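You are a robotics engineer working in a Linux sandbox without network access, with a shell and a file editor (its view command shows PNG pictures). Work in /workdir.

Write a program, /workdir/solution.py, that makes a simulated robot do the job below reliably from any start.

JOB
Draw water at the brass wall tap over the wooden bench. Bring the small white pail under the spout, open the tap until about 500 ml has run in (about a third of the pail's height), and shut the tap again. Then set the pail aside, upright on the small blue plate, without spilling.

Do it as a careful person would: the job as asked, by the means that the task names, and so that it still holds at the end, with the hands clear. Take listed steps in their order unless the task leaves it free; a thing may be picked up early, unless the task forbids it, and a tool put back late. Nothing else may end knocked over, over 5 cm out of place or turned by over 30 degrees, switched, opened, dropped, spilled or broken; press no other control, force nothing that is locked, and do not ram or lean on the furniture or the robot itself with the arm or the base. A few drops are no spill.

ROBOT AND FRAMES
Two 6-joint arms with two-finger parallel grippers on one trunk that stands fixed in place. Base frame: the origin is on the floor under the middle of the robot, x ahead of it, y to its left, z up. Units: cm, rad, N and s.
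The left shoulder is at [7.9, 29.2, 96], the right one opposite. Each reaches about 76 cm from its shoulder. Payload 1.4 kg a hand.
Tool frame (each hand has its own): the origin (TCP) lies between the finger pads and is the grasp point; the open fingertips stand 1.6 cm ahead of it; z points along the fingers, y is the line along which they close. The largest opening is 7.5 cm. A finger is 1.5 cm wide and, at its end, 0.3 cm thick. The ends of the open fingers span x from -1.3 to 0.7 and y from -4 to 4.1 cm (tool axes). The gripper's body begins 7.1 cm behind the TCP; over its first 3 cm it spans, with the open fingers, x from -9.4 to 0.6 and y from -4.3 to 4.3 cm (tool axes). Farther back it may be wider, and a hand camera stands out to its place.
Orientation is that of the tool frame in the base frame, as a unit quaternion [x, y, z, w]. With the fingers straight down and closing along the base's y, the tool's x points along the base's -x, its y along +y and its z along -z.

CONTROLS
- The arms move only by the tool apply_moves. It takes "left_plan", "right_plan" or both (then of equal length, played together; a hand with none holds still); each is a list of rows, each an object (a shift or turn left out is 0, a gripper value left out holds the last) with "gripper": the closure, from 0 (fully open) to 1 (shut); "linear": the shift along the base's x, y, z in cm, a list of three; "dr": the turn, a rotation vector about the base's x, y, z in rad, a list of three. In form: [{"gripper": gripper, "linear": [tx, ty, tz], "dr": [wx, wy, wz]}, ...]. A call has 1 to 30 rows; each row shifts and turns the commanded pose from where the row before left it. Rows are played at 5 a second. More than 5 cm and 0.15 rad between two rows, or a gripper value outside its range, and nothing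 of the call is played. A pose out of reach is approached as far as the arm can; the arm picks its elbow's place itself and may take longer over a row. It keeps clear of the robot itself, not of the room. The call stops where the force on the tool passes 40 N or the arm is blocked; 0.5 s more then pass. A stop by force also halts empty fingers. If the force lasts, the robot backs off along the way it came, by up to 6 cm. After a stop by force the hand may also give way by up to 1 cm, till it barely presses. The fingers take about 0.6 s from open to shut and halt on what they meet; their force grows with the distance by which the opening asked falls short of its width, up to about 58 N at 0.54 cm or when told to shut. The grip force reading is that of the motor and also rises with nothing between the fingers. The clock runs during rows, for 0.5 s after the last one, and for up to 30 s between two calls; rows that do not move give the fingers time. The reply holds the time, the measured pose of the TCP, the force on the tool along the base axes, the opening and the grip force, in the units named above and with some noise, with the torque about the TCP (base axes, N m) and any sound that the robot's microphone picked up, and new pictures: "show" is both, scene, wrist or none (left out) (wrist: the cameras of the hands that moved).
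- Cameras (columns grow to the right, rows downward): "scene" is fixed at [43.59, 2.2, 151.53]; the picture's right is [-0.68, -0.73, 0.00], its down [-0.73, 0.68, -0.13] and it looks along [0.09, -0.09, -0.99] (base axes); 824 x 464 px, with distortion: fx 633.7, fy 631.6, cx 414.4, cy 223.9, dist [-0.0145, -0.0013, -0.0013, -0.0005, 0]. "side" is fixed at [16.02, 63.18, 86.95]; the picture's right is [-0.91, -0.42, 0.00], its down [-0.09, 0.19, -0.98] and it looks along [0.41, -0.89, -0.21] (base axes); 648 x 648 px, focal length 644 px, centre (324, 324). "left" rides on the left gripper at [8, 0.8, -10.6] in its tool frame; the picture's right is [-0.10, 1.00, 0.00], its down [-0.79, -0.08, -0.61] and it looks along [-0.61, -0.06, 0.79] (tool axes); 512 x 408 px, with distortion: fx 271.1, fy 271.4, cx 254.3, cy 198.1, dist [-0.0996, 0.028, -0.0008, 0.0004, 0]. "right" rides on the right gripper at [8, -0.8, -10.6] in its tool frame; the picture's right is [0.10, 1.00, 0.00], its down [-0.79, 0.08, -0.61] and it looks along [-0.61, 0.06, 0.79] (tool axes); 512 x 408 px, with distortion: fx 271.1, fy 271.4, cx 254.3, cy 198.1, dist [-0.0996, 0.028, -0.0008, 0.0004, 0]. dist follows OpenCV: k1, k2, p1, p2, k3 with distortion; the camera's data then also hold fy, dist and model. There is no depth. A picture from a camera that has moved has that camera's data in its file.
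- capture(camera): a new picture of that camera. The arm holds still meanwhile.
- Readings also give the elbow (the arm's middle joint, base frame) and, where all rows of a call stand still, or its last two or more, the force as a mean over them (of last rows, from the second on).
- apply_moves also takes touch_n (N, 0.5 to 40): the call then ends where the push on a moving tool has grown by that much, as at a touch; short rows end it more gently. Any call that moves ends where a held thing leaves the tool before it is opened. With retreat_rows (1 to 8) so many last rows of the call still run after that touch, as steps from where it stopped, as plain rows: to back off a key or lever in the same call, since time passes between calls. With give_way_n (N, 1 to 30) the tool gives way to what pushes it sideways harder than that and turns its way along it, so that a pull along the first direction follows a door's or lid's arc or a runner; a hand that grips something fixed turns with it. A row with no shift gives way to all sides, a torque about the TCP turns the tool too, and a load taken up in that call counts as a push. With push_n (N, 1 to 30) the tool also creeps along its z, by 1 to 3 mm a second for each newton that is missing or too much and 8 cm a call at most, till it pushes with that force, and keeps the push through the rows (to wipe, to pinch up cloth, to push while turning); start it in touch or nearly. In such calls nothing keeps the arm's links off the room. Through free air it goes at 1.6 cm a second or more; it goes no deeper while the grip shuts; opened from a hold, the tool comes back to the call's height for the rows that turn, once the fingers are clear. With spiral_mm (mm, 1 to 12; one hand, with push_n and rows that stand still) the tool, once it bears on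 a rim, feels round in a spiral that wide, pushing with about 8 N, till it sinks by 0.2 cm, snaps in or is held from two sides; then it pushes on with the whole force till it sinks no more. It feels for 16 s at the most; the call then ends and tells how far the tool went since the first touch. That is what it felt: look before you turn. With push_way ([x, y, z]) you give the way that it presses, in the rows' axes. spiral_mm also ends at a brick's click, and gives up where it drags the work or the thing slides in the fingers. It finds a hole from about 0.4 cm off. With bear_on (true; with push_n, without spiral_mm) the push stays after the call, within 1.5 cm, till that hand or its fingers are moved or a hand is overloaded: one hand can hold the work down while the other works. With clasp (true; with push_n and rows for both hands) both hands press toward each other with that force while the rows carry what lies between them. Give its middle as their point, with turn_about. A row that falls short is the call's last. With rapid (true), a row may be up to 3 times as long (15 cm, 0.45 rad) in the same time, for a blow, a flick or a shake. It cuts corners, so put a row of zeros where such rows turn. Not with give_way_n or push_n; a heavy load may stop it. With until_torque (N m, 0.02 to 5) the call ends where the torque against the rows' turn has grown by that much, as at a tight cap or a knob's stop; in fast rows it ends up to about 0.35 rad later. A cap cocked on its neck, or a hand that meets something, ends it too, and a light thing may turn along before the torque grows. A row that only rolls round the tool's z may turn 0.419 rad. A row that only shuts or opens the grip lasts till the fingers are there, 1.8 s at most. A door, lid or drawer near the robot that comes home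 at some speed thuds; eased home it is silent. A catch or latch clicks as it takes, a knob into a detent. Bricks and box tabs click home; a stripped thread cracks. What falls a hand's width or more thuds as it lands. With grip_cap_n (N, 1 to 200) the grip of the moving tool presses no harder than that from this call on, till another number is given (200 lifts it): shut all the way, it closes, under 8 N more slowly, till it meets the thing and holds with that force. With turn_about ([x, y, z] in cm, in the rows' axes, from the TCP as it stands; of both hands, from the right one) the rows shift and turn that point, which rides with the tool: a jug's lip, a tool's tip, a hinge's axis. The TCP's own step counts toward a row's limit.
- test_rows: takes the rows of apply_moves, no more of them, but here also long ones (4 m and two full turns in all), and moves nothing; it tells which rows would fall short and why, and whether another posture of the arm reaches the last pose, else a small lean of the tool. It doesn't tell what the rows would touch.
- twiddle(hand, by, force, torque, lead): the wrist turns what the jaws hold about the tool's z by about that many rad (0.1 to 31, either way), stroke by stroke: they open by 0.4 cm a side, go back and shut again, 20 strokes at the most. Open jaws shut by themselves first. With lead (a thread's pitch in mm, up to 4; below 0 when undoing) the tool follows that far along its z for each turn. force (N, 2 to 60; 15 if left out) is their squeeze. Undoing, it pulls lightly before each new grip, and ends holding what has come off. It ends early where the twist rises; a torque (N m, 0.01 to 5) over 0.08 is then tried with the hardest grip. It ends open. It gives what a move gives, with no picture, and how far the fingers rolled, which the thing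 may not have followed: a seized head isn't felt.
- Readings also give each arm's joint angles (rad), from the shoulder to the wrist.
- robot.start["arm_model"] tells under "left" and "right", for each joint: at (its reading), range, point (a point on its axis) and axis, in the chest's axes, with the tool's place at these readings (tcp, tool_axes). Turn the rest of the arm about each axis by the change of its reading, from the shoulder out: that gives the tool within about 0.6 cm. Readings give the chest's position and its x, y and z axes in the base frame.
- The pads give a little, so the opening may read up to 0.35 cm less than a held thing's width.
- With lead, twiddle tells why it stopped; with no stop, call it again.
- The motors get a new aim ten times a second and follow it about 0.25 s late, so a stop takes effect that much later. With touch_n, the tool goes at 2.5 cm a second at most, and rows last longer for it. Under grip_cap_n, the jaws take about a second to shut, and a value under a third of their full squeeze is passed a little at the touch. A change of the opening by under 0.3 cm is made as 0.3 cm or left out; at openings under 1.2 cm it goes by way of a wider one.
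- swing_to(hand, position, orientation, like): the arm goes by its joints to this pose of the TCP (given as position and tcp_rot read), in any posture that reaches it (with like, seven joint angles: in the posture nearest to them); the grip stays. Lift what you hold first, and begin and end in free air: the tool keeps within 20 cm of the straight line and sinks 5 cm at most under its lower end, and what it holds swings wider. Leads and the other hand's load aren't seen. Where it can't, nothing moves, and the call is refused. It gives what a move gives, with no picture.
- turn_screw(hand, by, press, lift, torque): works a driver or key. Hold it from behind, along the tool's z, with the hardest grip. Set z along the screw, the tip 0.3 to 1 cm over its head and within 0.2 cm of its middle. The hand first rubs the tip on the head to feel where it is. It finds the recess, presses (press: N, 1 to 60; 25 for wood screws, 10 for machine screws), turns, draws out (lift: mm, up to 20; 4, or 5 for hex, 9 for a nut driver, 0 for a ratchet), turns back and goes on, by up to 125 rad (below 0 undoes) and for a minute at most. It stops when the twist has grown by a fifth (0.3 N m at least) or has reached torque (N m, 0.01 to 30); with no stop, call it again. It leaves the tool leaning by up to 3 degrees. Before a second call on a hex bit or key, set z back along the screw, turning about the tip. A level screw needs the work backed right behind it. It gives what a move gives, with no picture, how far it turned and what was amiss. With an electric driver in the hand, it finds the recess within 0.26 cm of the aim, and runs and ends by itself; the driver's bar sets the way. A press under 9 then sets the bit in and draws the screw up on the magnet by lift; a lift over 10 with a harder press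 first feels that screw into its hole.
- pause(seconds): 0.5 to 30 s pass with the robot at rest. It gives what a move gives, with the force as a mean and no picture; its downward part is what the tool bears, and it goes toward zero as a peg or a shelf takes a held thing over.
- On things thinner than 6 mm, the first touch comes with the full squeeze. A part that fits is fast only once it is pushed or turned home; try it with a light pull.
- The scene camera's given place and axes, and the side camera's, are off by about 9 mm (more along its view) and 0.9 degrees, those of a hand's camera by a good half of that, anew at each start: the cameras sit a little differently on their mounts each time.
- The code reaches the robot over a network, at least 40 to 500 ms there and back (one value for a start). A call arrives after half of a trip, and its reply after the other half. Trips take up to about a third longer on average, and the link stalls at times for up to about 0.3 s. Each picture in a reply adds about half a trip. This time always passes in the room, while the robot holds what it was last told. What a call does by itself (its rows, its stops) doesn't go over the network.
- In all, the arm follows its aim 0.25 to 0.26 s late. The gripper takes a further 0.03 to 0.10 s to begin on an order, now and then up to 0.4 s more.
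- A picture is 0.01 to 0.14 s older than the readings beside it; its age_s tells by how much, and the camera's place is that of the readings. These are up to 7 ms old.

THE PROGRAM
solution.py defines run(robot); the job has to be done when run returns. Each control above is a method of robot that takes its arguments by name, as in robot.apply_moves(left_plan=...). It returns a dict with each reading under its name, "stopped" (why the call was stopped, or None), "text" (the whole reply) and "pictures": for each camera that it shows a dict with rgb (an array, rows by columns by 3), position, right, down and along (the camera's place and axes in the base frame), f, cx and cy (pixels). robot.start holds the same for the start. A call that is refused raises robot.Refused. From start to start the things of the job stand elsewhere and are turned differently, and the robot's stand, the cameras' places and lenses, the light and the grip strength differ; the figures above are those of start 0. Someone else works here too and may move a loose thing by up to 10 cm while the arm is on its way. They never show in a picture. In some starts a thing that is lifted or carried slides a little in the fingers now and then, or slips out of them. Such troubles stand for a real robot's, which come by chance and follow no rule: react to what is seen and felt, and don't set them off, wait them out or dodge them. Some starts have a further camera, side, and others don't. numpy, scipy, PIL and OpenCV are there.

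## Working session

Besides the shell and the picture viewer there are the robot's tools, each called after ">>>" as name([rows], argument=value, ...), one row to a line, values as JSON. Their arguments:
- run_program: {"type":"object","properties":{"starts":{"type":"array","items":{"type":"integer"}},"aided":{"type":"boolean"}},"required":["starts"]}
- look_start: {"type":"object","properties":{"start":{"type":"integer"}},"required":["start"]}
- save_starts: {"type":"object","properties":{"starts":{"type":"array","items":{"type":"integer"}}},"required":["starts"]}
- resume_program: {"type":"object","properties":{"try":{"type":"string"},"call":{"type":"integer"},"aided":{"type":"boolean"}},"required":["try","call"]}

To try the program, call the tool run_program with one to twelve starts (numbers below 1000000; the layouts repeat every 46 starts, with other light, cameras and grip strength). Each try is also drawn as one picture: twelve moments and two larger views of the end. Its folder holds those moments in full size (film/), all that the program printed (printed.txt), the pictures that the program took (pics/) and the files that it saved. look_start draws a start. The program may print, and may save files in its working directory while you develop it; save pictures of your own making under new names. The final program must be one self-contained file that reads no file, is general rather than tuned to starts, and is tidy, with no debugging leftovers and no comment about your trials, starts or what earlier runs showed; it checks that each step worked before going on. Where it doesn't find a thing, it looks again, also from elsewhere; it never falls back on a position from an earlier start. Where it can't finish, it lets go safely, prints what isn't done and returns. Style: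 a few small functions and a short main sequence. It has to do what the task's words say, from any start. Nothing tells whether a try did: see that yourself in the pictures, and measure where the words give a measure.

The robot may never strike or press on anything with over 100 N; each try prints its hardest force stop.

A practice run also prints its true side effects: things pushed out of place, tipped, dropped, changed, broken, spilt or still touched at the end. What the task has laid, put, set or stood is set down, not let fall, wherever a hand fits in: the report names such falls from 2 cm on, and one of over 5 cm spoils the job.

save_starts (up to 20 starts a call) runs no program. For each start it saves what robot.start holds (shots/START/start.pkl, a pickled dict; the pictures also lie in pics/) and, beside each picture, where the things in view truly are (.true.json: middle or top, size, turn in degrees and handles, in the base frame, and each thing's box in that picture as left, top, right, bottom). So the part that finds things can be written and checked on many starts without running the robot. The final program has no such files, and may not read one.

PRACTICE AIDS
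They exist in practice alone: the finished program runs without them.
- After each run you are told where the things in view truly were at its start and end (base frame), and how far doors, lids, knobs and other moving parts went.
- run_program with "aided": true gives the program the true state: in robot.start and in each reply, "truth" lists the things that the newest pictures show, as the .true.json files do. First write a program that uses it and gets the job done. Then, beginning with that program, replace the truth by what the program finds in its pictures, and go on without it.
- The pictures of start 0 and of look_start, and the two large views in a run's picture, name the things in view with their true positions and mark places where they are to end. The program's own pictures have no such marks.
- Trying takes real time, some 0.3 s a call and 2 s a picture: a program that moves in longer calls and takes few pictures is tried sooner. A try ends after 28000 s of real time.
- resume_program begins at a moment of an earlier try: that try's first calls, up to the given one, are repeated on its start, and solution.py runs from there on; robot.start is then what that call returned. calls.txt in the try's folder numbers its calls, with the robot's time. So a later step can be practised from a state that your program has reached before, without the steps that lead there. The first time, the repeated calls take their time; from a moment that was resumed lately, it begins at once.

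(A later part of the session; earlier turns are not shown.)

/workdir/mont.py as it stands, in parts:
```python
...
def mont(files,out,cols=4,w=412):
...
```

```bash
cd /workdir && cat p2.py && cat dbg.py && cat rv.py && cat vt.py
```

```text
def find_fingertips(view, width):
    """How far the fingertips appear from where they belong, for a view placed in the tool frame; None if unclear."""
    expected = np.array([[0.7, side * (width / 2 + 0.15), 1.6] for side in (-1, 1)])
    rays = []
    for u, v in view.pixels(expected).round().astype(int) - 28:
        dark = view.light[v:v + 60, u:u + 56] < -0.6
        labels = cv2.connectedComponents(dark.astype(np.uint8))[1]
        rows, columns = np.nonzero(dark & np.isin(labels, labels[-1]))
        if len(rows) < 30 or rows.min() == 0 or np.sum(rows < rows.min() + 10) > 110:
            return None
        tip = np.array([u + columns[rows <= rows.min() + 1].mean(), v + rows.min()])
        rays.append(view.camera[:3, :3] @ np.r_[(tip - view.centre) / view.focal, 1])
    depths, miss = np.linalg.lstsq(np.c_[-rays[0], rays[1]], expected[1] - expected[0], rcond=None)[:2]
    shift = view.camera[:3, 3] + depths @ rays / 2 - expected.mean(0)
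    return shift if norm(shift) < 2 and miss < 0.3 ** 2 else None


# ---------------------------------------------------------------- moving

def aim(position, heading, tilt):
    """A tool pose with the fingers swung up from straight down by tilt, toward heading."""
    return frame(position, (0, 0, heading)) @ frame(turn=(0, 180 - tilt, 0))


def bearing(way):
    return np.degrees(np.arctan2(way[1], way[0]))


class Hand:
    """One arm. fix is the true tool pose, and load the held pail's pose, each within the tool pose as read."""

    def __init__(self, job, side):
        self.job, self.side, self.sign = job, side, 1 if side == "left" else -1
        self.shoulder = np.array([7.9, 29.2 * self.sign])
        self.fix, self.load, self.tips = np.eye(4), None, []

    @property
    def width(self):
        return self.job.readings[self.side + "_grip_width"]

    def read(self):
        turn = Rotation.from_quat(self.job.readings[self.side + "_tcp_rot"]).as_rotvec()
        return frame(self.job.readings[self.side + "_position"], np.degrees(turn))

    def play(self, rows, **options):
        return self.job.note(self.job.robot.apply_moves(**{self.side + "_plan": rows}, **options))

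    def grip(self, width):
        self.play([{"gripper": 1 - width / 7.5}])

    def follow(self, poses, pace=1.0, **options):
        """Move through these poses (as read), easing in and out."""
        start = self.read()
        way = np.array([np.r_[pose[:3, 3], turn_of(pose @ inv(start))] for pose in [start, *poses]])
        legs = np.diff(way, axis=0)
        effort = np.r_[0, np.cumsum(np.maximum(norm(legs[:, :3], axis=1) / 2.8, norm(legs[:, 3:], axis=1) / 5))]
        count = int(min(effort[-1] / pace + 2.5, 30))
        eased = min(effort[-1], 30) * (1 - np.cos(np.linspace(0, np.pi, count + 1))) / 2
        way = np.transpose([np.interp(eased, effort, column) for column in way.T])
        turns = Rotation.from_rotvec(np.radians(way[:, 3:]))
        rows = zip(np.diff(way[:, :3], axis=0).tolist(), (turns[1:] * turns[:-1].inv()).as_rotvec().tolist())
        return self.play([{"linear": shift, "dr": turn} for shift, turn in rows], **options)

    def go(self, *poses, point=None, pace=1.0, within=1.5, **options):
        """Take a point of the hand through these true poses, and make up for the arm's lag at the last."""
        poses = [pose @ inv(self.fix if point is None else point) for pose in poses]
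        for _ in range(4):
            if self.follow(poses, pace, **options)["stopped"]:
                raise Trouble(f"the {self.side} arm met something")
            poses, off = poses[-1:], inv(poses[-1]) @ self.read()
            if norm(off[:3, 3]) < within and norm(turn_of(off)) < 1 + 2 * within:
                break

    def heading(self, place):
        """The way to face a place from which the arm is neither stretched nor cramped."""
        way = place[:2] - self.shoulder
        return bearing(way) + self.sign * np.clip(1.5 * (norm(way) - 46), -30, 18)

    def watch(self, place, back=22, above=26, aside=0):
        """Put the camera so far back from and above a place that it shows clear of the fingers."""
        way = place[:2] - self.shoulder
        back = norm(way) - np.clip(norm(way) - back, 16, 47)
        pose = aim(place + [0, 0, above], bearing(way) + aside, 71 - bearing((back, above)))
        pose[:3, 3] -= frame(turn=(0, 0, bearing(way) + aside))[:3, 0] * back
        self.go(pose @ frame((-8, 0, 10.6)))

    def rest(self):
        self.go(aim((30, 30 * self.sign, 88), 0, 10))

    def let_go(self):
        """Open the fingers and draw them back along themselves."""
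        self.load = None
        self.grip(4)
        self.go(frame((0, 0, 3)) @ self.read() @ self.fix @ frame((0, 0, -7)), pace=0.5)


# ---------------------------------------------------------------- the job

STANDING, CARRIED = (9, 9, 0.4, 1, 1, 0.01), (2, 2, 1.5, 6, 6, 0.01)     # doubts about the pail's state
OPENING, FLOW = 35, 38.0


class Job:
    def __init__(self, robot):
        self.robot, self.readings = robot, robot.start
        self.left, self.right = Hand(self, "left"), Hand(self, "right")
        ring = lambda radius: [cylinder((0, 0, 0), (0, 0, 0), radius, True)]
        self.tap = Thing("tap", tap_parts(), EDGE, (64, 0, TAP_Z, 0, 0, 0), (15, 20, 0.01, 0.01, 0.01, 1))
        self.plate = Thing("plate", ring(PLATE_RADIUS), EDGE, (48, 0, PLATE_Z, 0, 0, 0), (22, 42, 0.01, 0.01, 0.01, 0.01))
        self.pail = Thing("pail", ring(RIM_RADIUS), RIDGE, (48, -5, BENCH_Z + PAIL_HEIGHT, 0, 0, 0), (22, 42, *STANDING[2:]))
        self.volume = 0.0

    def note(self, reply):
        """Keep a reply's readings, and follow the pail in the hand that holds it."""
        self.readings = reply
        for hand in (self.left, self.right):
            if hand.load is not None:
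                pose = hand.read() @ hand.load
                self.pail.state, self.pail.doubt = np.r_[pose[:3, 3], turn_of(pose)], np.array(CARRIED)
                if hand.width < 0.25:
                    hand.load = None
                    raise Trouble("the pail slipped from the fingers")
        return reply

    def other(self, hand):
        return self.left if hand is self.right else self.right

    def look(self, hand):
        """Take a picture with this hand's camera and learn from it where the things and the hand are."""
        picture = hand.play([{"linear": [0, 0, 0]}], show="wrist")["pictures"][hand.side]
        axes = Rotation.from_matrix(np.transpose([picture["right"], picture["down"], picture["along"]]))
        mount = inv(hand.read()) @ frame(picture["position"], np.degrees(axes.as_rotvec()))
        view = View(picture, mount)
        shift = find_fingertips(view, hand.width) if hand.width > 3 else None
        view.shift = shift
        hand.tips += [] if shift is None else [shift]
        mount = frame(-np.median(hand.tips or [np.zeros(3)], axis=0)) @ mount
        view.camera = hand.read() @ hand.fix @ mount
        view.seen = recognise(view, [self.tap, self.plate, self.pail], [1.0] * 3 + [2.5] * 3)
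        hand.fix = inv(hand.read()) @ view.camera @ inv(mount)
        for thing in view.seen:
            thing.doubt[:2] = np.minimum(thing.doubt[:2], 0.01 if thing is self.tap else 9)
        holder = self.other(hand)
        if holder.load is not None:
            holder.load = inv(holder.read()) @ frame(self.pail.at, self.pail.state[3:])
        return view

    def see(self, hand, thing, back=22, above=26):
        """Look at a thing, from other places too if need be."""
        for farther, aside in ((0, 0), (5, 20), (5, -20), (14, 0)):
            hand.watch(thing.at, back + farther, above + farther, aside)
            view = self.look(hand)
            if thing in view.seen:
                return view
        raise Trouble(f"the {thing.name} was not found")

    def survey(self):
        self.left.rest()
        self.right.grip(7.5)
        seen = set()
        for place in ((55, -8, 55), (55, 5, 60), (42, -25, 52), (42, 10, 50)):
            self.right.watch(np.array(place), 32, 40)
            seen.update(self.look(self.right).seen)
            if len(seen) == 3:
                return
        raise Trouble("tap, plate and pail were not all found")

    def spout(self):
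        return (self.tap.at + SPOUT)[:2]

    def carried(self, hand, place):
        """The pail's pose when carried at this place: just clear of bench and plate, and ducking under the spout."""
        over_plate = np.interp(norm(place - self.plate.at[:2]), (16.5, 20), (1, 0))
        way = self.spout() - place
        lean = 22 * over_plate * np.interp(norm(way), (3.5, 6, 9.5, 14), (0, 1, 1, 0))
        lowest = 1.5 + BENCH_Z + over_plate * (PLATE_Z - BENCH_Z)
        height = lowest + PAIL_HEIGHT * np.cos(np.radians(lean)) + BASE_RADIUS * np.sin(np.radians(lean))
        return frame((*place, height), lean * np.cross((0, 0, 1), (*way, 0)) / norm(way)) @ frame(turn=(0, 0, hand.heading(place)))

    def carry(self, hand, place):
        """Carry the pail to a place, and have the other hand's camera check it there."""
        way = np.linspace(self.pail.at[:2], place, 25)
        hand.go(*[self.carried(hand, step) for step in way], point=hand.load, pace=0.35, within=0.6)
        return self.see(self.other(hand), self.pail)

    def take(self, hand):
        """Pinch the pail's wall on this hand's side, and lift."""
        self.other(hand).rest()
        hand.grip(6)
        for _ in range(4):
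            before, heading = self.pail.at.copy(), hand.heading(self.pail.at)
            hand.go(frame(before, (0, 0, heading)) @ aim((-4, 3.5 * hand.sign, 6), 0, 33))
            if self.pail not in self.look(hand).seen:
                self.see(hand, self.pail)
            elif norm(self.pail.at - before) < 2.5:
                break
        else:
            raise Trouble("the pail was not found")
        pail = frame(self.pail.at, self.pail.state[3:]) @ frame(turn=(0, 0, heading))
        pinch = pail @ frame((0.8, 6.5 * hand.sign, -3), (-5.7 * hand.sign, 0, 0))
        hand.go(pinch @ aim((-3, 0, 6.5), 0, 55), within=0.8)
        hand.go(pinch @ aim((0, 0, 0), 0, 55), pace=0.4, within=0.5)
        hand.grip(0)
        if not 0.25 < hand.width < 1.3:
            raise Trouble("the fingers missed the pail's rim")
        hand.load = inv(hand.read()) @ pail
        self.carry(hand, self.pail.at[:2])

    def set_down(self, hand, place, floor):
        """Stand the pail at a place, on a surface of this height, and let go of it."""
        for _ in range(3):
            self.carry(hand, place())
            if norm(self.pail.at[:2] - place()) < 0.8:
                break
        standing = frame((*place(), floor + PAIL_HEIGHT), (0, 0, hand.heading(place())))
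        hand.go(frame((0, 0, -0.3)) @ standing, point=hand.load, pace=0.2, within=0.8)
        self.see(self.other(hand), self.pail)
        self.pail.state[3:], self.pail.doubt = 0, np.array(STANDING)
        hand.let_go()
        hand.rest()

    def free_spot(self):
        """The place on the bench nearest to the pail where either hand can pinch it."""
        x, y = np.meshgrid(self.tap.at[0] + np.arange(-25, -5), np.arange(-35, 25))
        spots = np.c_[x.ravel(), y.ravel()]
        away = lambda place: norm(spots - place[:2], axis=1)
        lack = np.max([away(self.left.shoulder) - 52, away(self.right.shoulder) - 56,
                       18.5 - away(self.plate.at), 16 - away(self.spout()), 0 * x.ravel()], axis=0)
        return spots[np.argmin(30 * lack + away(self.pail.at))]

    def fetch(self):
        """Get the pail into the left hand; the right hand first passes it over if it stands too far off."""
        if norm(self.pail.at[:2] - self.left.shoulder) > 57:
            self.take(self.right)
            spot = self.free_spot()
            self.set_down(self.right, lambda: spot, BENCH_Z)
        self.take(self.left)

    def before_spout(self, distance):
        heading = np.radians(self.left.heading(self.spout()) - 10)
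        return self.spout() - distance * np.array([np.cos(heading), np.sin(heading)])

    def draw(self, seconds):
        """Take the tap's front rod, open the tap for so long and shut it."""
        hand = self.right
        hand.grip(4.5)
        for back, above in ((10, 2.5), (7, 1)):
            hand.go(aim(self.tap.at + (-back, 0, above), 0, 66), within=0.8)
            if self.tap not in self.look(hand).seen:
                raise Trouble("the tap was not seen between the fingers")
        hand.go(aim(self.tap.at + (-3.4, 0, 0.2), 0, 66), pace=0.4, within=0.25)
        hand.grip(0)
        if not 0.6 < hand.width < 1.4:
            raise Trouble("the fingers missed the tap")
        axis = (hand.read() @ inv(hand.read() @ hand.fix) @ frame(self.tap.at))[:3, 3]
        swing = lambda angle: frame(axis, (0, 0, angle)) @ frame(-axis) @ shut
        shut = hand.read()
        try:
            hand.follow([swing(angle) for angle in np.linspace(0, OPENING, 6)[1:]])
            self.look(hand)
            self.note(self.robot.pause(seconds=seconds))
        finally:
            hand.follow([swing(angle) for angle in np.linspace(OPENING, -12, 7)[1:]])
            self.look(hand)
        hand.let_go()

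    def fill(self):
        self.carry(self.left, self.before_spout(14))
        for _ in range(3):
            self.carry(self.left, self.before_spout(3))
            if norm(self.pail.at[:2] - self.before_spout(3)) < 1:
                break
        self.see(self.right, self.pail, 15, 26)
        for seconds in (4, 4):
            self.draw(seconds)
            self.see(self.right, self.pail, 15, 26)

    def serve(self):
        if norm(self.plate.at[:2] - self.spout()) > 12:
            self.carry(self.left, self.before_spout(12))
        self.see(self.right, self.plate, 30, 30)
        self.set_down(self.left, lambda: self.plate.at[:2], WELL_Z)
        self.see(self.right, self.pail)


def run(robot):
    job = Job(robot)
    job.survey()
    job.fetch()
    job.fill()
    job.serve()


# ---- debugging appendix
import pickle, sys, traceback
np.set_printoptions(precision=2, suppress=True, linewidth=200)
TR = {}; LOG = []; N = [0]
def _caller():
    return '<'.join(f.name for f in traceback.extract_stack()[::-1][2:7] if f.name not in ('_go','_follow','_look','_play','_run','<module>','run','see','go'))
_note0 = Job.note
def _note(self, reply):
    N[0] += 1
    ex = [l for l in reply['text'].split('\n') if not l.startswith(('left_', 'right_', 'chest', 'clock')) and 'joints allow' not in l]
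    if ex or reply['stopped']: print('    TEXT', N[0], reply['stopped'], str(ex)[:330])
    if reply.get('pictures'): TR.update({t['name']: t for t in reply.get('truth') or []}); self.fresh = [t['name'] for t in reply.get('truth') or []]
    return _note0(self, reply)
Job.note = _note
_follow0 = Hand.follow
def _follow(self, poses, *a, **k):
    r = _follow0(self, poses, *a, **k); R = self.read(); s = self.side
    print(' %3d %s t%.1f' % (N[0], s[0], r['clock']), _caller()[:22], 'to', poses[-1][:3, 3], 'err', R[:3, 3] - poses[-1][:3, 3], turn_of(R @ inv(poses[-1])).round(1), 'F', r[s + '_ft_force'], 'M', r[s + '_moment'], 'w', self.width, 'el', r[s + '_joint angles'][3])
    return r
Hand.follow = _follow
_grip0 = Hand.grip
def _grip(self, w):
    _grip0(self, w); print(' %3d %s grip' % (N[0], self.side[0]), w, '->', self.width, self.job.readings[self.side + '_finger_force'])
Hand.grip = _grip
_look0 = Job.look
def _look(self, hand):
    prior = dict(fix=hand.fix.copy(), things=[(t.state.copy(), t.doubt.copy()) for t in (self.tap, self.plate, self.pail)], side=hand.side)
    v = _look0(self, hand)
    prior.update(n=N[0], read=hand.read(), width=hand.width, who=_caller(), clock=self.readings['clock'], truth={k: TR[k] for k in self.fresh}, post=[t.state.copy() for t in (self.tap, self.plate, self.pail)], camera=v.camera, tips=np.median(hand.tips or [np.zeros(3)], axis=0))
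    LOG.append(prior)
    T = hand.read() @ hand.fix
    print('LOOK %d %s t%.1f' % (N[0], hand.side, self.readings['clock']), _caller()[:30], {k: float(x) for k, x in v.shares.items()}, 'fix', T[:3, 3] - hand.read()[:3, 3], turn_of(T @ inv(hand.read())), 'tips', v.shift)
    off = np.array(TR['tap head']['centre'][:2] + [0]) - [*self.tap.at[:2], 0] if 'tap head' in TR else np.zeros(3)
    o = '        '
    if self.tap in v.seen: o += 'head %.1f (true %s) anchor %s ' % (self.tap.state[5], TR.get('tap head', {}).get('now'), off[:2])
    if self.plate in v.seen: o += 'plate %s true %s ' % ((self.plate.at + off)[:2], TR.get('side plate', {}).get('centre'))
    if self.pail in v.seen:
        P = frame(self.pail.at, self.pail.state[3:]); t = TR.get('small berry pail', {})
        o += 'pail %s lean %.1f true %s %s' % (P[:3, 3] - 7 * P[:3, 2] + off, np.degrees(np.arccos(P[2, 2])), t.get('centre'), t.get('tilt'))
    print(o)
    return v
Job.look = _look
_run = run
def run(robot):
    TR.clear(); LOG.clear(); N[0] = 0
    TR.update({t['name']: t for t in robot.start.get('truth') or []})
    try: _run(robot)
    except Exception: traceback.print_exc(file=sys.stdout)
    pickle.dump(LOG, open('log.pkl', 'wb'))
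"""python3 rv.py run [call numbers]: redo the vision of a run's looks and draw it"""
import sys,glob,pickle,time,importlib; from vt import *
def looks(run):
    L=pickle.load(open(glob.glob(f'runs/{run}*/log.pkl')[0],'rb')); d=glob.glob(f'runs/{run}*')[0]
    fs=sorted(f for f in glob.glob(d+'/pics/*.png') if not f.split('/')[-1].startswith('000'))
    for l,f in zip(L,fs[-len(L):]):
        l['file']=f; yield l
def redo(l):
    p=pic(l['file']); C=l['read']@l['fix']@frame(-l.get('tips',np.zeros(3)))@inv(l['read'])@cam(p); v=View(p,C)
    th=things((0,0),(0,0),(0,0,0))
    for t,(s,d) in zip(th,l['things']): t.state,t.doubt=s.copy(),d.copy()
    v.seen=recognise(v,th,[1.]*3+[2.5]*3); v.things=th
    return p,v
if __name__=='__main__':
    ims=[]
    for l in looks(sys.argv[1]):
        if len(sys.argv)>2 and str(l['n']) not in sys.argv[2:]: continue
        p,v=redo(l); im=drawn(p,v,v.seen); print(l['n'],l['file'],l['who'],{k:float(x) for k,x in v.shares.items()})
        cv2.putText(im,f"{l['n']} {l['who'][:20]} "+' '.join('%.2f'%x for x in v.shares.values()),(3,400),0,.45,(0,255,0),1); ims.append(im)
    mont(ims,'v/a.png',3 if len(ims)<=12 else 4,512 if len(ims)<=12 else 400)
import sys,time; from p1 import *; from geo import pic,load; from mont import mont
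np.set_printoptions(precision=2,suppress=True,linewidth=170)
def cam(p):
    C=np.eye(4); C[:3,:3]=Rotation.from_matrix(np.array([p['right'],p['down'],p['along']]).T).as_matrix(); C[:3,3]=p['position']; return C
def things(T,pl,pa,held=False,d=(0.01,8,8)):
    return [Thing('tap',tap_parts(),EDGE,[*T,TAP_Z,0,0,0],[d[0],d[0],.01,.01,.01,5]),
      Thing('plate',[cylinder((0,0,0),(0,0,0),PLATE_RADIUS)],EDGE,[*pl,PLATE_Z,0,0,0],[d[1],d[1],.01,.01,.01,.01]),
      Thing('pail',[cylinder((0,0,0),(0,0,0),RIM_RADIUS,True)],RIDGE,[*pa,0,0,0],[d[2],d[2],2,8,8,.01] if held else [d[2],d[2],.05,.3,.3,.01])]
def drawn(p,v,seen,z=1):
    K=np.r_[np.c_[np.diag(v.focal),v.centre],[[0,0,1]]]
    im=cv2.undistort(p['rgb'][:,:,::-1].copy(),K,np.array(p['dist'],float)); im=cv2.resize(im,None,fx=z,fy=z,interpolation=cv2.INTER_CUBIC)
    for t in seen:
        P,n=v.outline(t,t.state)
        for u in (v.pixels(t.place(P,t.state))+.5)*z: 
            if 0<=u[0]<im.shape[1] and 0<=u[1]<im.shape[0]: im[int(u[1]),int(u[0])]=(0,0,255) if t.name!='tap' else (0,255,0)
    return im
if __name__=='__main__':
    P='runs/008_start4/pics/'; ims=[]
    for f,pa,held,d in [('003_right',(48,-15,59),0,(20,40,40)),('006_right',(48,-15,59),0,(20,40,40)),('009_right',(58,-21,59),0,(.01,8,8)),('013_right',(58,-21,59),0,(.01,8,8)),('033_right',(48,-10,59),0,(.01,8,8)),('037_left',(48,-10,59),0,(.01,8,8)),('040_left',(48,-10,59),0,(.01,8,8)),('058_right',(54,4,63),1,(.01,8,3)),('069_right',(61,2,62),1,(.01,8,3)),('075_right',(61,2,62),1,(.01,8,3)),('097_right',(61,2,62),1,(.01,8,3)),('152_right',(60,7,61),1,(.01,8,3))]:
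        p=pic(P+f); t0=time.time(); C=cam(p); v=View(p,C)
        th=things((64,0) if d[0]>1 else (69.1,0),(48,0) if d[0]>1 else (58.5,7.9),pa,held,d)
        seen=recognise(v,th,[1.2]*3+[3]*3)
        print(f,v.shares,'%.1fs'%(time.time()-t0),'dp',v.camera[:3,3]-C[:3,3],'dr',turn_of(v.camera@inv(C)))
        for t in seen: print('     ',t.name,t.state)
        ims.append(drawn(p,v,seen))
    mont(ims,'v/a.png',3,512)
```

View /workdir/start0/pics/000_scene.png

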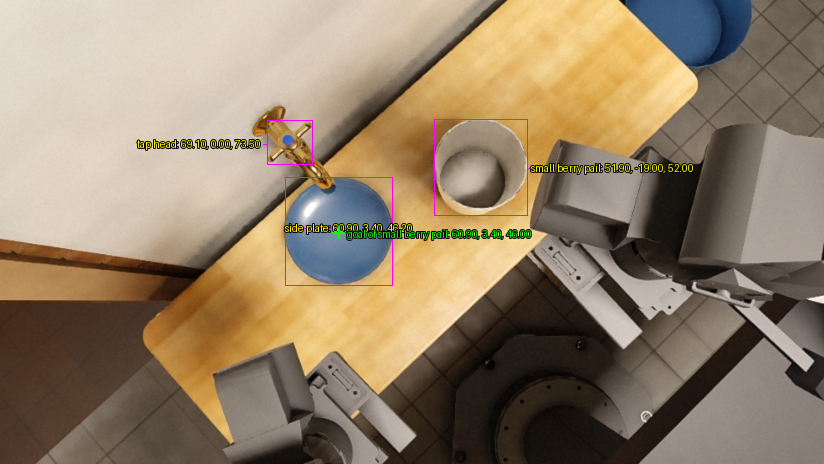

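View /workdir/start0/pics/000_side.png

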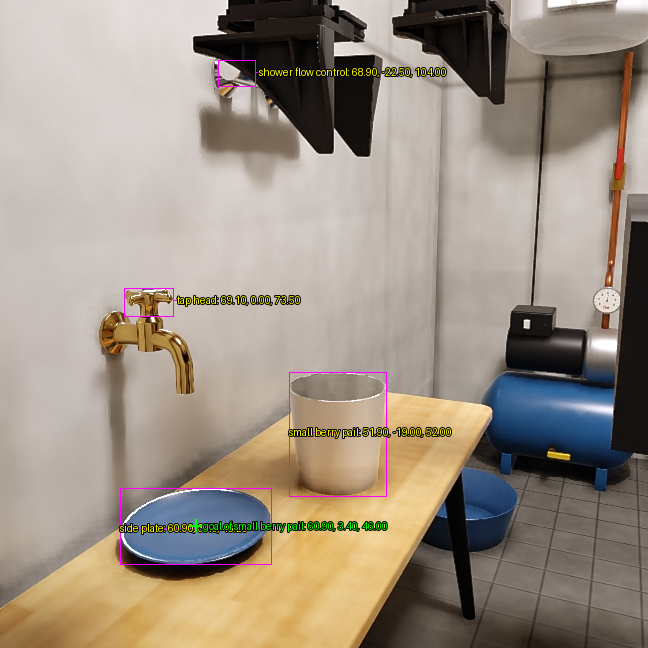

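```bash
cd /workdir && ls runs runs/011_start4 runs/011_start4/pics && cat runs/011_start4/printed.txt | cut -c1-260
```

```text
runs:
004_start1
005_start1
006_start1
007_start1
008_start4
009_start4
010_start1
011_start1
011_start4
012_start1

runs/011_start4:
calls.txt
film
film.png
log.pkl
pics
printed.txt
solution.py

runs/011_start4/pics:
000_left.json
000_left.png
000_right.json
000_right.png
000_scene.json
000_scene.png
000_side.json
000_side.png
005_right.json
005_right.png
010_right.json
010_right.png
025_left.json
025_left.png
031_left.json
031_left.png
035_left.json
035_left.png
039_left.json
039_left.png
048_left.json
048_left.png
059_right.json
059_right.png
064_right.json
064_right.png
072_right.json
072_right.png
078_right.json
078_right.png
083_right.json
083_right.png
089_right.json
089_right.png
   1 l t2.2 rest<survey to [30. 30. 88.] err [-0.02 -0.04 -0.19] [0.3 0.1 0. ] F [4.6, 0.4, 0.3] M [0.0, 0.07, -0.04] w 7.52 el 2.258
   2 r grip 7.5 -> 7.52 0.2
   3 r t5.4 watch<survey to [ 35.94 -16.58  87.71] err [-0.09  0.06 -0.06] [-0.   0.6 -0.4] F [1.4, 1.8, -0.8] M [-0.04, 0.05, -0.03] w 7.52 el 2.079
LOOK 4 right t6.3 survey<_run_code {'tap': 0.93, 'plate': 1.0, 'pail': 0.92} fix [ 0.23 -0.3   1.17] [ 0.17 -1.06 -1.86] tips None
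        head 0.2 (true 0.0) anchor [ 0.03 -0.19] plate [58.16  7.51] true [58.5, 7.9, 46.2] pail [ 59.39 -21.    52.21] lean 0.4 true [58.1, -20.8, 52.0] 0
   5 l t10.8 rest<take<fetch to [30. 30. 88.] err [-0.12  0.02 -0.1 ] [0.2 0.1 0.1] F [-2.1, -1.6, -2.1] M [0.02, -0.07, 0.06] w 7.52 el 2.26
   6 r grip 6 -> 6.0 0.1
   7 r t15.5 take<fetch to [ 55.49 -23.93  64.04] err [0.08 0.12 0.45] [ 0.  -0.7  0.9] F [-2.7, 0.1, 4.1] M [0.01, 0.08, 0.02] w 6.0 el 1.625
LOOK 8 right t16.4 take<fetch {'tap': 0.53, 'plate': 0.13, 'pail': 0.73} fix [-0.2   0.27  0.94] [ 1.39 -1.56 -3.2 ] tips [-0.81 -0.45  0.07]
        head -0.2 (true 0.0) anchor [ 0.03 -0.19] pail [ 58.03 -21.08  52.38] lean 0.4 true [58.1, -20.8, 52.0] 0
   9 r t19.5 take<fetch to [ 56.38 -28.3   61.99] err [0.45 0.01 0.29] [ 0.1 -0.4 -0.7] F [0.7, 0.4, 2.2] M [-0.02, 0.12, -0.05] w 6.0 el 1.847
  10 r t21.8 take<fetch to [ 59.35 -27.62  55.51] err [-0.02 -0.31 -0.  ] [-0.1 -0.3 -0.3] F [-3.1, -0.7, 4.1] M [0.03, -0.04, 0.01] w 6.0 el 1.518
  11 r grip 0 -> 1.04 50.2
  12 r t24.4 carry<take<fetch to [ 59.7  -27.8   56.73] err [-0.71 -0.11 -1.11] [-0.5  0.8 -0.3] F [3.1, 0.4, -1.5] M [-0.13, 0.1, -0.02] w 1.04 el 1.538
  13 r t25.8 carry<take<fetch to [ 59.7  -27.8   56.73] err [-0.97  0.11 -1.07] [-0.2  2.1  0. ] F [2.9, -0.1, -5.2] M [-0.08, 0.0, -0.01] w 1.04 el 1.541
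  14 r t27.1 carry<take<fetch to [ 59.7  -27.8   56.73] err [-0.27 -0.04 -0.17] [0.1 0.9 0.2] F [2.4, 0.7, -4.9] M [-0.07, 0.06, -0.02] w 1.04 el 1.541
    TEXT 15 None ["left hand out of reach, approached as far as the arm can: row 17 (row 17: the arm can't take that pose from this posture; short by 1.2 cm and 0.017 rad)"]
  15 l t31.2 watch<carry<take to [ 49.18 -12.33  79.82] err [-0.87  2.8   0.15] [0.5 1.3 2.4] F [-3.4, 2.1, 0.6] M [0.07, 0.04, 0.04] w 7.52 el 0.351
    TEXT 16 None ['left hand out of reach, approached as far as the arm can: row 1 (row 1: the arm is stretched; short by 0.5 cm and 0.0 rad)']
  16 l t32.1 watch<carry<take to [ 49.18 -12.33  79.82] err [-1.75  3.38 -2.54] [2.9 3.7 2.4] F [3.9, -3.8, -4.8] M [0.1, 0.08, 0.07] w 7.52 el 0.3
    TEXT 17 None ['left hand out of reach, approached as far as the arm can: row 1 (row 1: the arm is stretched; short by 0.5 cm and 0.0 rad)']
  17 l t33.0 watch<carry<take to [ 49.18 -12.33  79.82] err [0.24 1.38 2.54] [-2.8 -2.3  1.9] F [-1.5, 0.4, 3.1] M [-0.04, -0.08, 0.04] w 7.52 el 0.265
    TEXT 18 None ['left hand out of reach, approached as far as the arm can: row 1 (row 1: the arm is stretched; short by 0.6 cm and 0.017 rad)']
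  18 l t34.0 watch<carry<take to [ 49.18 -12.33  79.82] err [-0.33  1.8   1.05] [-1.2 -0.7  1.8] F [-1.6, 1.2, 0.3] M [-0.06, -0.07, 0.05] w 7.52 el 0.286
LOOK 19 left t34.9 carry<take<fetch {'tap': 0.17, 'plate': 0.0, 'pail': 0.68} fix [ 0.39 -0.36  0.94] [-2.07 -1.54  0.27] tips None
        pail [ 56.82 -19.95  52.53] lean 4.9 true [57.7, -21.2, 53.2] 2
  20 r t41.0 carry<set_down<fetch to [ 50.49 -13.02  58.28] err [ 0.46 -0.54  0.31] [ 1.  -0.  -0.5] F [1.8, -0.1, -3.1] M [-0.09, 0.02, -0.04] w 0.76 el 1.864
  21 r t42.3 carry<set_down<fetch to [ 50.49 -13.02  58.28] err [0.21 0.21 0.34] [ 0.6 -0.4  0.8] F [0.8, 0.3, -2.8] M [-0.02, 0.03, 0.04] w 0.76 el 1.866
  22 l t44.6 watch<carry<set_down to [36.28  0.21 78.99] err [-0.84  0.39 -1.31] [ 1.1  1.7 -0. ] F [1.4, -0.8, -3.6] M [-0.09, -0.04, 0.01] w 7.52 el 1.759
  23 l t45.9 watch<carry<set_down to [36.28  0.21 78.99] err [-0.49  0.31 -0.18] [ 1.2  0.9 -0.2] F [-2.4, 2.0, -2.2] M [-0.05, 0.0, -0.05] w 7.52 el 1.749
LOOK 24 left t46.8 carry<set_down<fetch {'tap': 0.87, 'plate': 0.43, 'pail': 0.57} fix [-0.33 -0.95  1.37] [-2.98 -4.13  0.35] tips None
        head -0.4 (true 0.0) anchor [ 0.03 -0.19] pail [46.48 -7.91 53.91] lean 1.8 true [46.4, -8.0, 53.4] 3
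  25 r t49.5 carry<set_down<fetch to [ 48.39 -13.19  58.02] err [0.18 0.08 0.27] [-0.6 -0.3 -0.4] F [1.1, -0.4, -1.3] M [-0.06, 0.09, -0.08] w 0.76 el 1.944
  26 l t50.6 watch<carry<set_down to [37.05  0.74 78.32] err [ 0.42 -0.39  1.03] [-1.  -1.8  0.3] F [-3.6, 2.3, 1.6] M [-0.01, -0.07, 0.05] w 7.52 el 1.686
LOOK 27 left t51.6 carry<set_down<fetch {'tap': 0.87, 'plate': 0.39, 'pail': 0.66} fix [-0.48 -1.32  1.04] [-2.74 -4.98  0.79] tips None
        head -0.4 (true 0.0) anchor [ 0.03 -0.19] pail [45.02 -8.66 52.92] lean 3.1 true [44.2, -8.1, 53.2] 2
  28 r t54.1 set_down<fetch to [ 47.93 -12.71  56.8 ] err [ 0.41 -0.    0.65] [-0.1 -1.5  0.1] F [-0.8, 0.3, 1.6] M [-0.09, -0.08, 0.01] w 0.76 el 1.913
  29 l t55.4 watch<set_down<fetch to [37.36  0.96 77.22] err [-0.17  0.12  0.05] [ 0.2  0.6 -0.3] F [-3.5, 1.9, 0.8] M [0.02, -0.01, 0.07] w 7.52 el 1.672
LOOK 30 left t56.3 set_down<fetch {'tap': 0.87, 'plate': 0.52, 'pail': 0.65} fix [-0.27 -1.13  0.98] [-3.06 -4.88  0.59] tips None
        head -0.3 (true 0.0) anchor [ 0.03 -0.19] plate [58.93  7.82] true [58.5, 7.9, 46.2] pail [44.93 -8.55 52.1 ] lean 2.4 true [43.9, -7.7, 52.6] 0
  31 r grip 4 -> 3.96 0.1
  32 r t60.6 let_go<set_down<fetch to [ 43.94 -16.36  64.35] err [-0.45  0.17 -0.52] [ 0.3  1.4 -0.1] F [0.3, 1.3, -3.9] M [-0.01, 0.07, -0.08] w 3.96 el 2.299
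  33 r t63.9 rest<set_down<fetch to [ 29.8  -30.29  87.06] err [0.36 0.24 0.12] [-0.1 -0.6  0.8] F [1.6, 0.1, -1.4] M [0.03, -0.01, 0.07] w 3.96 el 2.253
  34 r t65.0 rest<take<fetch to [ 29.8  -30.29  87.06] err [ 0.23 -0.04  0.17] [-0.1 -0.3 -0. ] F [1.9, 0.7, -0.7] M [-0.01, -0.04, -0.01] w 3.96 el 2.253
  35 l grip 6 -> 6.0 0.1
  36 l t68.2 take<fetch to [43.67 -2.12 64.01] err [-0.24 -0.09 -0.02] [ 0.4  0.7 -0.9] F [-3.8, 2.4, 2.8] M [0.03, 0.08, -0.04] w 6.0 el 1.517
LOOK 37 left t69.1 take<fetch {'tap': 0.79, 'plate': 0.27, 'pail': 0.83} fix [-0.73 -0.96  1.02] [-3.38 -5.7   0.65] tips [-0.04 -0.18  0.25]
        head -0.0 (true 0.0) anchor [ 0.03 -0.19] pail [43.96 -7.89 52.04] lean 0.7 true [43.7, -7.7, 52.0] 0
  38 l t72.7 take<fetch to [47.19  0.08 61.48] err [ 0.65 -0.28  0.14] [-0.5 -0.4  0.9] F [0.7, -1.3, 2.2] M [0.08, 0.11, 0.06] w 6.0 el 1.756
  39 l t75.0 take<fetch to [49.32 -2.22 55.04] err [0.07 0.47 0.02] [-0.4 -0.1  0.4] F [-2.1, 1.9, 3.7] M [-0.06, -0.05, 0.05] w 6.0 el 1.442
  40 l grip 0 -> 0.68 50.1
  41 l t77.8 carry<take<fetch to [49.43 -1.87 56.35] err [-0.56  0.36 -1.26] [ 1.   0.7 -0. ] F [2.2, -2.2, -6.6] M [-0.05, -0.11, 0.09] w 0.68 el 1.456
  42 l t79.1 carry<take<fetch to [49.43 -1.87 56.35] err [-0.64  0.36 -0.63] [ 1.   1.2 -0.2] F [-0.8, -0.4, -2.4] M [0.01, -0.11, 0.05] w 0.68 el 1.475
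  43 l t80.5 carry<take<fetch to [49.43 -1.87 56.35] err [-0.34  0.15 -0.33] [ 0.5  0.6 -0.1] F [-0.4, 0.4, -2.6] M [0.01, -0.06, 0.0] w 0.68 el 1.471
  44 r t83.0 watch<carry<take to [ 34.53 -13.37  78.24] err [-0.31 -0.45  0.25] [ 0.2  0.1 -0.5] F [-3.6, -3.7, 1.8] M [-0.04, 0.06, 0.02] w 3.96 el 2.264
LOOK 45 right t83.9 carry<take<fetch {'tap': 0.65, 'plate': 0.34, 'pail': 0.76} fix [-0.31 -0.02  0.82] [ 0.18 -2.21 -3.27] tips None
        head 0.1 (true 0.0) anchor [ 0.03 -0.19] pail [43.05 -7.41 53.9 ] lean 3.9 true [43.4, -6.4, 53.3] 3
  46 l t89.1 carry<fill to [55.56 11.4  58.49] err [-0.09 -0.72  0.32] [-0.2 -0.3 -0.8] F [0.8, -1.0, -4.0] M [0.08, 0.03, -0.02] w 0.36 el 1.585
  47 l t90.5 carry<fill to [55.56 11.4  58.49] err [0.22 0.13 0.31] [-0.3 -0.1  0.2] F [-0.3, -1.0, -1.7] M [0.1, 0.03, 0.03] w 0.36 el 1.585
  48 r t92.6 watch<carry<fill to [43.07 -1.61 81.32] err [0.44 0.12 0.27] [ 0.1 -0.8 -0.2] F [-3.8, -3.4, -0.2] M [0.02, -0.02, -0.02] w 3.96 el 1.47
LOOK 49 right t93.5 carry<fill {'tap': 0.84, 'plate': 0.21, 'pail': 0.68} fix [-0.11  0.76  0.84] [ 0.72 -0.95 -4.5 ] tips None
        head 0.3 (true 0.0) anchor [ 0.03 -0.19] pail [52.77  5.64 55.86] lean 7.1 true [52.6, 5.5, 55.4] 7
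    TEXT 50 None ['left hand out of reach, approached as far as the arm can: row 17 (row 17: the arm is stretched; short by 0.9 cm and 0.017 rad)']
  50 l t98.2 carry<fill to [63.24  7.45 58.57] err [-5.88  3.39  0.39] [10.  22.5 -2.8] F [6.1, -1.2, -5.8] M [0.09, 0.12, -0.07] w 0.36 el 0.346
  51 l t102.1 carry<fill to [63.24  7.45 58.57] err [ 1.83 -0.96  2.16] [-1.1 -3.1  0.4] F [6.3, -2.3, -3.6] M [0.09, 0.1, -0.02] w 0.36 el 0.724
  52 l t103.9 carry<fill to [63.24  7.45 58.57] err [ 0.3  -0.14  0.55] [-0.4 -1.   0.1] F [2.0, -0.4, -1.3] M [0.09, 0.03, 0.01] w 0.36 el 0.806
  53 l t105.2 carry<fill to [63.24  7.45 58.57] err [-0.18  0.02 -0.4 ] [0.2 0.4 0.1] F [-2.5, 0.5, 1.2] M [0.08, 0.04, 0.01] w 0.36 el 0.77
  54 r t106.9 watch<carry<fill to [51.91 -4.9  80.57] err [-0.2   0.32  0.09] [0.3 0.1 0.1] F [-7.6, -3.5, -0.3] M [0.02, -0.05, -0.05] w 3.96 el 1.091
LOOK 55 right t107.8 carry<fill {'tap': 0.61, 'plate': 0.37, 'pail': 0.66} fix [-0.49  1.32  1.07] [-0.24 -0.87 -5.09] tips None
        head 0.1 (true 0.0) anchor [ 0.03 -0.19] pail [60.42  1.04 55.29] lean 1.8 true [60.5, 1.0, 54.7] 1
    TEXT 56 None ["right hand out of reach, approached as far as the arm can: row 3 (row 3: the arm can't take that pose from this posture; short by 2.1 cm and 0.052 rad)"]
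  56 r t109.9 watch<fill to [56.41 -2.56 78.38] err [-2.74 -1.34  0.79] [ 1.2 -3.  -0.6] F [-1.2, -0.4, 1.4] M [-0.03, 0.04, -0.05] w 3.96 el 0.297
    TEXT 57 None ["right hand out of reach, approached as far as the arm can: row 1 (row 1: the arm can't take that pose from this posture; short by 0.8 cm and 0.017 rad)"]
  57 r t110.8 watch<fill to [56.41 -2.56 78.38] err [-2.89 -1.4  -0.2 ] [ 1.  -2.3 -0.6] F [3.3, 1.7, -3.7] M [-0.06, 0.09, -0.01] w 3.96 el 0.298
    TEXT 58 None ["right hand out of reach, approached as far as the arm can: row 1 (row 1: the arm can't take that pose from this posture; short by 0.7 cm and 0.017 rad)"]
  58 r t111.7 watch<fill to [56.41 -2.56 78.38] err [-2.8  -1.36 -0.18] [ 1.  -2.6 -0.6] F [2.5, 2.6, -3.0] M [-0.06, 0.05, -0.03] w 3.96 el 0.297
    TEXT 59 None ["right hand out of reach, approached as far as the arm can: row 1 (row 1: the arm can't take that pose from this posture; short by 0.8 cm and 0.017 rad)"]
  59 r t112.6 watch<fill to [56.41 -2.56 78.38] err [-2.8  -1.36 -0.18] [ 1.  -2.6 -0.6] F [3.0, 1.5, -2.1] M [-0.06, 0.03, -0.02] w 3.96 el 0.298
LOOK 60 right t113.5 fill {'tap': 0.49, 'plate': 0.56, 'pail': 0.6} fix [-0.59  1.06  0.52] [-0.41 -1.63 -4.74] tips None
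        head -0.1 (true 0.0) anchor [ 0.03 -0.19] plate [58.67  7.9 ] true [58.5, 7.9, 46.2] pail [60.58  0.91 55.16] lean 2.5 true [60.5, 1.0, 54.7] 1
  61 r grip 4.5 -> 4.56 0.1
  62 r t119.0 draw<fill to [59.48 -1.02 76.36] err [ 0.2  -0.09  0.86] [ 0.1 -0.7  0.3] F [-5.4, -3.7, 1.7] M [-0.08, 0.07, 0.06] w 4.56 el 1.539
  63 r t120.1 draw<fill to [59.48 -1.02 76.36] err [0.22 0.08 0.3 ] [-0.1 -0.6  0.1] F [-3.2, -1.6, 2.6] M [-0.05, 0.07, 0.06] w 4.56 el 1.524
LOOK 64 right t121.0 draw<fill {'tap': 0.65, 'plate': 0.0, 'pail': 0.04} fix [-0.92  0.13  0.48] [ 6.2  -4.27 -1.05] tips [-0.8  -0.44 -0.02]
        head -0.1 (true 0.0) anchor [ 0.03 -0.19] 
    TEXT 65 None ['right hand out of reach, approached as far as the arm can: row 3 (row 3: the arm would meet the other arm; short by 0.8 cm and 0.017 rad)']
  65 r t123.4 draw<fill to [62.94 -0.02 74.66] err [-0.66  0.22  0.86] [ 1.2 -1.5  0.6] F [-6.9, -6.0, 2.7] M [0.08, -0.12, 0.14] w 4.52 el 1.246
    TEXT 66 None ['right hand out of reach, approached as far as the arm can: row 1 (row 1: the arm would meet the other arm; short by 0.5 cm and 0.017 rad)']
  66 r t124.3 draw<fill to [62.94 -0.02 74.66] err [-0.66  0.21  0.87] [ 1.2 -1.5  0.6] F [-5.8, -3.9, 2.8] M [0.07, -0.1, 0.09] w 4.52 el 1.248
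    TEXT 67 None ['right hand out of reach, approached as far as the arm can: row 1 (row 1: the arm would meet the other arm; short by 0.5 cm and 0.017 rad)']
  67 r t125.3 draw<fill to [62.94 -0.02 74.66] err [-0.63  0.18  0.81] [ 1.  -1.1  0.7] F [-11.7, -7.1, 4.4] M [0.18, -0.16, 0.18] w 4.52 el 1.237
    TEXT 68 None ['right hand out of reach, approached as far as the arm can: row 1 (row 1: the arm would meet the other arm; short by 0.5 cm and 0.017 rad)']
  68 r t126.3 draw<fill to [62.94 -0.02 74.66] err [-0.63  0.22  0.83] [ 1.  -1.1  0.7] F [-5.8, -4.8, 3.2] M [0.12, -0.09, 0.11] w 4.52 el 1.237
LOOK 69 right t127.2 draw<fill {'tap': 0.61, 'plate': 0.0, 'pail': 0.05} fix [-0.7   0.46  0.8 ] [ 5.74 -3.68 -0.65] tips [-0.72 -0.47 -0.1 ]
        head -0.2 (true 0.0) anchor [ 0.03 -0.19] 
    TEXT 70 None ['right hand out of reach, approached as far as the arm can: row 1 (row 1: the arm would meet the other arm; short by 0.3 cm and 0.0 rad)']
  70 r t129.2 draw<fill to [66.35 -0.31 73.6 ] err [-4.03  0.5   1.88] [ 0.9 -0.2  1.3] F [-5.6, -2.8, 1.9] M [0.05, -0.07, 0.09] w 4.52 el 1.237
    TEXT 71 None ['right hand out of reach, approached as far as the arm can: row 2 (row 2: the arm would meet the other arm; short by 0.8 cm and 0.0 rad)']
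  71 r t130.3 draw<fill to [66.35 -0.31 73.6 ] err [-3.9   0.44  1.79] [ 0.8 -0.2  1.1] F [-6.5, -4.3, 2.2] M [0.16, -0.13, 0.12] w 4.52 el 1.229
    TEXT 72 None ['right hand out of reach, approached as far as the arm can: row 2 (row 2: the arm would meet the other arm; short by 0.8 cm and 0.0 rad)']
  72 r t131.5 draw<fill to [66.35 -0.31 73.6 ] err [-3.89  0.44  1.8 ] [ 0.8 -0.2  1.2] F [-6.3, -3.7, 2.6] M [0.1, -0.08, 0.07] w 4.52 el 1.229
    TEXT 73 None ['right hand out of reach, approached as far as the arm can: row 1 (row 1: the arm would meet the other arm; short by 0.3 cm and 0.0 rad)']
  73 r t132.4 draw<fill to [66.35 -0.31 73.6 ] err [-3.89  0.44  1.79] [ 0.8 -0.2  1.2] F [-6.6, -3.7, 3.5] M [0.08, -0.1, 0.07] w 4.52 el 1.229
  74 r grip 0 -> 0.0 27.5
Traceback (most recent call last):
  File "solution.py", line 518, in run
    try: _run(robot)
         ~~~~^^^^^^^
  File "solution.py", line 468, in run
    job.fill()
    ~~~~~~~~^^
  File "solution.py", line 453, in fill
    self.draw(seconds)
    ~~~~~~~~~^^^^^^^^^
  File "solution.py", line 432, in draw
    raise Trouble("the fingers missed the tap")
<run_path>.Trouble: the fingers missed the tap
```

```bash
cd /workdir && cat mont.py geo.py kin.py && grep -il "sound\|hear" runs/*/printed.txt; grep -i "sound\|hear" runs/*/printed.txt | head; python3 -c "
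from mont import mont; import cv2
fs=['runs/007_start1/pics/%s.png'%n for n in ('058_left','060_left','063_left','065_right','066_right','068_right')]+['runs/008_start4/pics/%s.png'%n for n in ('075_right','099_right','125_right')]
ims=[cv2.imread(f) for f in fs]; print([i is None for i in ims]); mont([i for i in ims if i is not None],'v/a.png',3,512)"
```

```text
import cv2,numpy as np,sys
def mont(files,out,cols=4,w=412):
    ims=[]
    for f in files:
        im=cv2.imread(f) if isinstance(f,str) else f
        if im is None: im=np.zeros((10,10,3),np.uint8)
        h=int(im.shape[0]*w/im.shape[1]); im=cv2.resize(im,(w,h),interpolation=cv2.INTER_AREA if w<im.shape[1] else cv2.INTER_CUBIC)
        if isinstance(f,str): cv2.putText(im,f[-34:],(3,12),0,0.4,(0,255,0),1)
        ims.append(im)
    H=max(i.shape[0] for i in ims)
    ims=[np.pad(i,((0,H-i.shape[0]),(0,0),(0,0))) for i in ims]
    while len(ims)%cols: ims.append(ims[0]*0)
    cv2.imwrite(out,np.vstack([np.hstack(ims[i:i+cols]) for i in range(0,len(ims),cols)]))
if __name__=='__main__':
    mont(sys.argv[4:],sys.argv[1],int(sys.argv[2]),int(sys.argv[3]))
import pickle,json,glob,numpy as np,cv2
def load(i):
    s=pickle.load(open(f'shots/{i}/start.pkl','rb'))
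    th={}
    for f in glob.glob(f'shots/{i}/pics/*.true.json'):
        for t in json.load(open(f))['things']: th[t['name']]=t
    return s,th
def ray(p,u,v):
    K=np.array([[p['f'],0,p['cx']],[0,p.get('fy',p['f']),p['cy']],[0,0,1.]])
    x,y=cv2.undistortPoints(np.array([[[u,v]]],float),K,np.array(p.get('dist',np.zeros(5)),float))[0,0]
    return x*np.array(p['right'])+y*np.array(p['down'])+np.array(p['along'])
if __name__=='__main__':
  for i,pts in [(7,dict(cap=(200,70),armF=(278,92),armB=(122,90),outL=(297,330),outR=(342,330),flT=(80,137),flB=(80,254),bodyB=(203,236),hubT=(200,76),neckL=(182,120),neckR=(226,120),hubL=(170,90),hubR=(233,90),armtop=(250,83),armbot=(250,100))),
              (18,dict(cap=(199,68),armF=(280,91),armB=(116,91),outL=(303,331),outR=(350,331),flT=(72,142),flB=(72,266),bodyB=(203,243)))]:
    s,th=load(i); p=s['pictures']['side']
    b=[t for t in json.load(open(f'shots/{i}/pics/000_side.true.json'))['things'] if t['name']=='tap head'][0]['box']
    cx,cy=(b[0]+b[2])//2,(b[1]+b[3])//2+40
    T=np.array(th['tap head']['centre']); print(i,p['position'],p['along'],T,b)
    r={}
    for k,(u,v) in pts.items():
        d=ray(p,cx-80+u/2.5,cy-80+v/2.5); t=(T[1]-p['position'][1])/d[1]; r[k]=p['position']+t*d
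    for k in r: print(k,np.round(r[k]-T,2),np.round(r[k]-r['cap'],2))
def proj(p,X):
    X=np.atleast_2d(X)-np.array(p['position']); C=np.array([p['right'],p['down'],p['along']])
    K=np.array([[p['f'],0,p['cx']],[0,p.get('fy',p['f']),p['cy']],[0,0,1.]])
    return cv2.projectPoints((X@C.T).reshape(-1,1,3),np.zeros(3),np.zeros(3),K,np.array(p.get('dist',np.zeros(5)),float))[0][:,0]
def pic(f):
    f=f.replace('.png','')
    p=json.load(open(f+'.json')); p={k:(np.array(v) if isinstance(v,list) else v) for k,v in p.items()}; p['rgb']=cv2.imread(f+'.png')[:,:,::-1].copy(); return p
def circ(c,r,n=60):
    a=np.linspace(0,2*np.pi,n,endpoint=False); return np.array(c)+r*np.c_[np.cos(a),np.sin(a),0*a]
def draw(im,uv,col=(0,0,255)):
    for u,v in uv:
        if abs(u)<5e3 and abs(v)<5e3: cv2.circle(im,(int(round(u)),int(round(v))),1,col,-1)
import numpy as np,pickle
from scipy.spatial.transform import Rotation as Rot
from scipy.optimize import least_squares
def fk(m,q,full=False):
    R=np.eye(3);t=np.zeros(3);pts=[]
    for a,p,q0,qi in zip(m['axis'],m['point'],m['at'],q):
        a=np.array(a);p=np.array(p); pts.append(R@p+t+[0,0,96])
        Rj=Rot.from_rotvec(a*(qi-q0)).as_matrix()
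        t=R@(p-Rj@p)+t; R=R@Rj
    P=R@np.array(m['tcp'])+t+[0,0,96]; A=R@np.array(m['tool_axes']).T
    return (P,A,pts) if full else (P,A)
def tool(heading,tilt,roll=0):
    base=np.diag([-1.,1,-1])
    return (Rot.from_euler('z',heading,degrees=True)*Rot.from_euler('y',-tilt,degrees=True)).as_matrix()@base@Rot.from_euler('z',roll,degrees=True).as_matrix()
def ik(m,P,A,q0=None):
    idx=[0,1,3,4,5,6]; rg=np.array(m['range'])[idx]
    q=np.array(m['at'] if q0 is None else q0,float)
    def f(x):
        q[idx]=x; p,a=fk(m,q); return np.r_[p-P,30*Rot.from_matrix(a@A.T).as_rotvec()]
    r=least_squares(f,np.clip(q[idx],rg[:,0]+1e-3,rg[:,1]-1e-3),bounds=(rg[:,0],rg[:,1]))
    q[idx]=r.x; return q,np.linalg.norm(r.fun)
if __name__=='__main__':
    s=pickle.load(open('shots/0/start.pkl','rb')); M=s['arm_model']
    np.set_printoptions(precision=2,suppress=True,linewidth=150)
    m=M['right']
    for e in (0.035,0.2,0.4,0.6,0.8,1.0):
        q=np.array(m['at']);q[3]=e; P,A,pts=fk(m,q,True); print(e,np.linalg.norm(pts[4]-pts[1]))
    for side in('right','left'):
      for T in [(69.1,5),(69.1,0),(64.1,5),(64.1,-5),(59.1,5),(59.1,-5)]:
        for tilt in (45,60,70,80,90):
            o=f'{side} {T} tilt {tilt}: '
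            for h in ((0,15,30,45,60) if side=='right' else (-45,-30,-15,0,15,30)):
                P=np.array([T[0]-3*np.cos(np.radians(h)),T[1]-3*np.sin(np.radians(h)),74.4])
                q,e=ik(M[side],P,tool(h,tilt)); o+=f' h{h}: {"%.2f"%q[3] if e<0.05 else "X%.1f"%e}'
            print(o)
[False, False, False, False, True, False, False, False, False][ WARN:0@0.035] global loadsave.cpp:275 findDecoder imread_('runs/007_start1/pics/066_right.png'): can't open/read file: check file path/integrity
```

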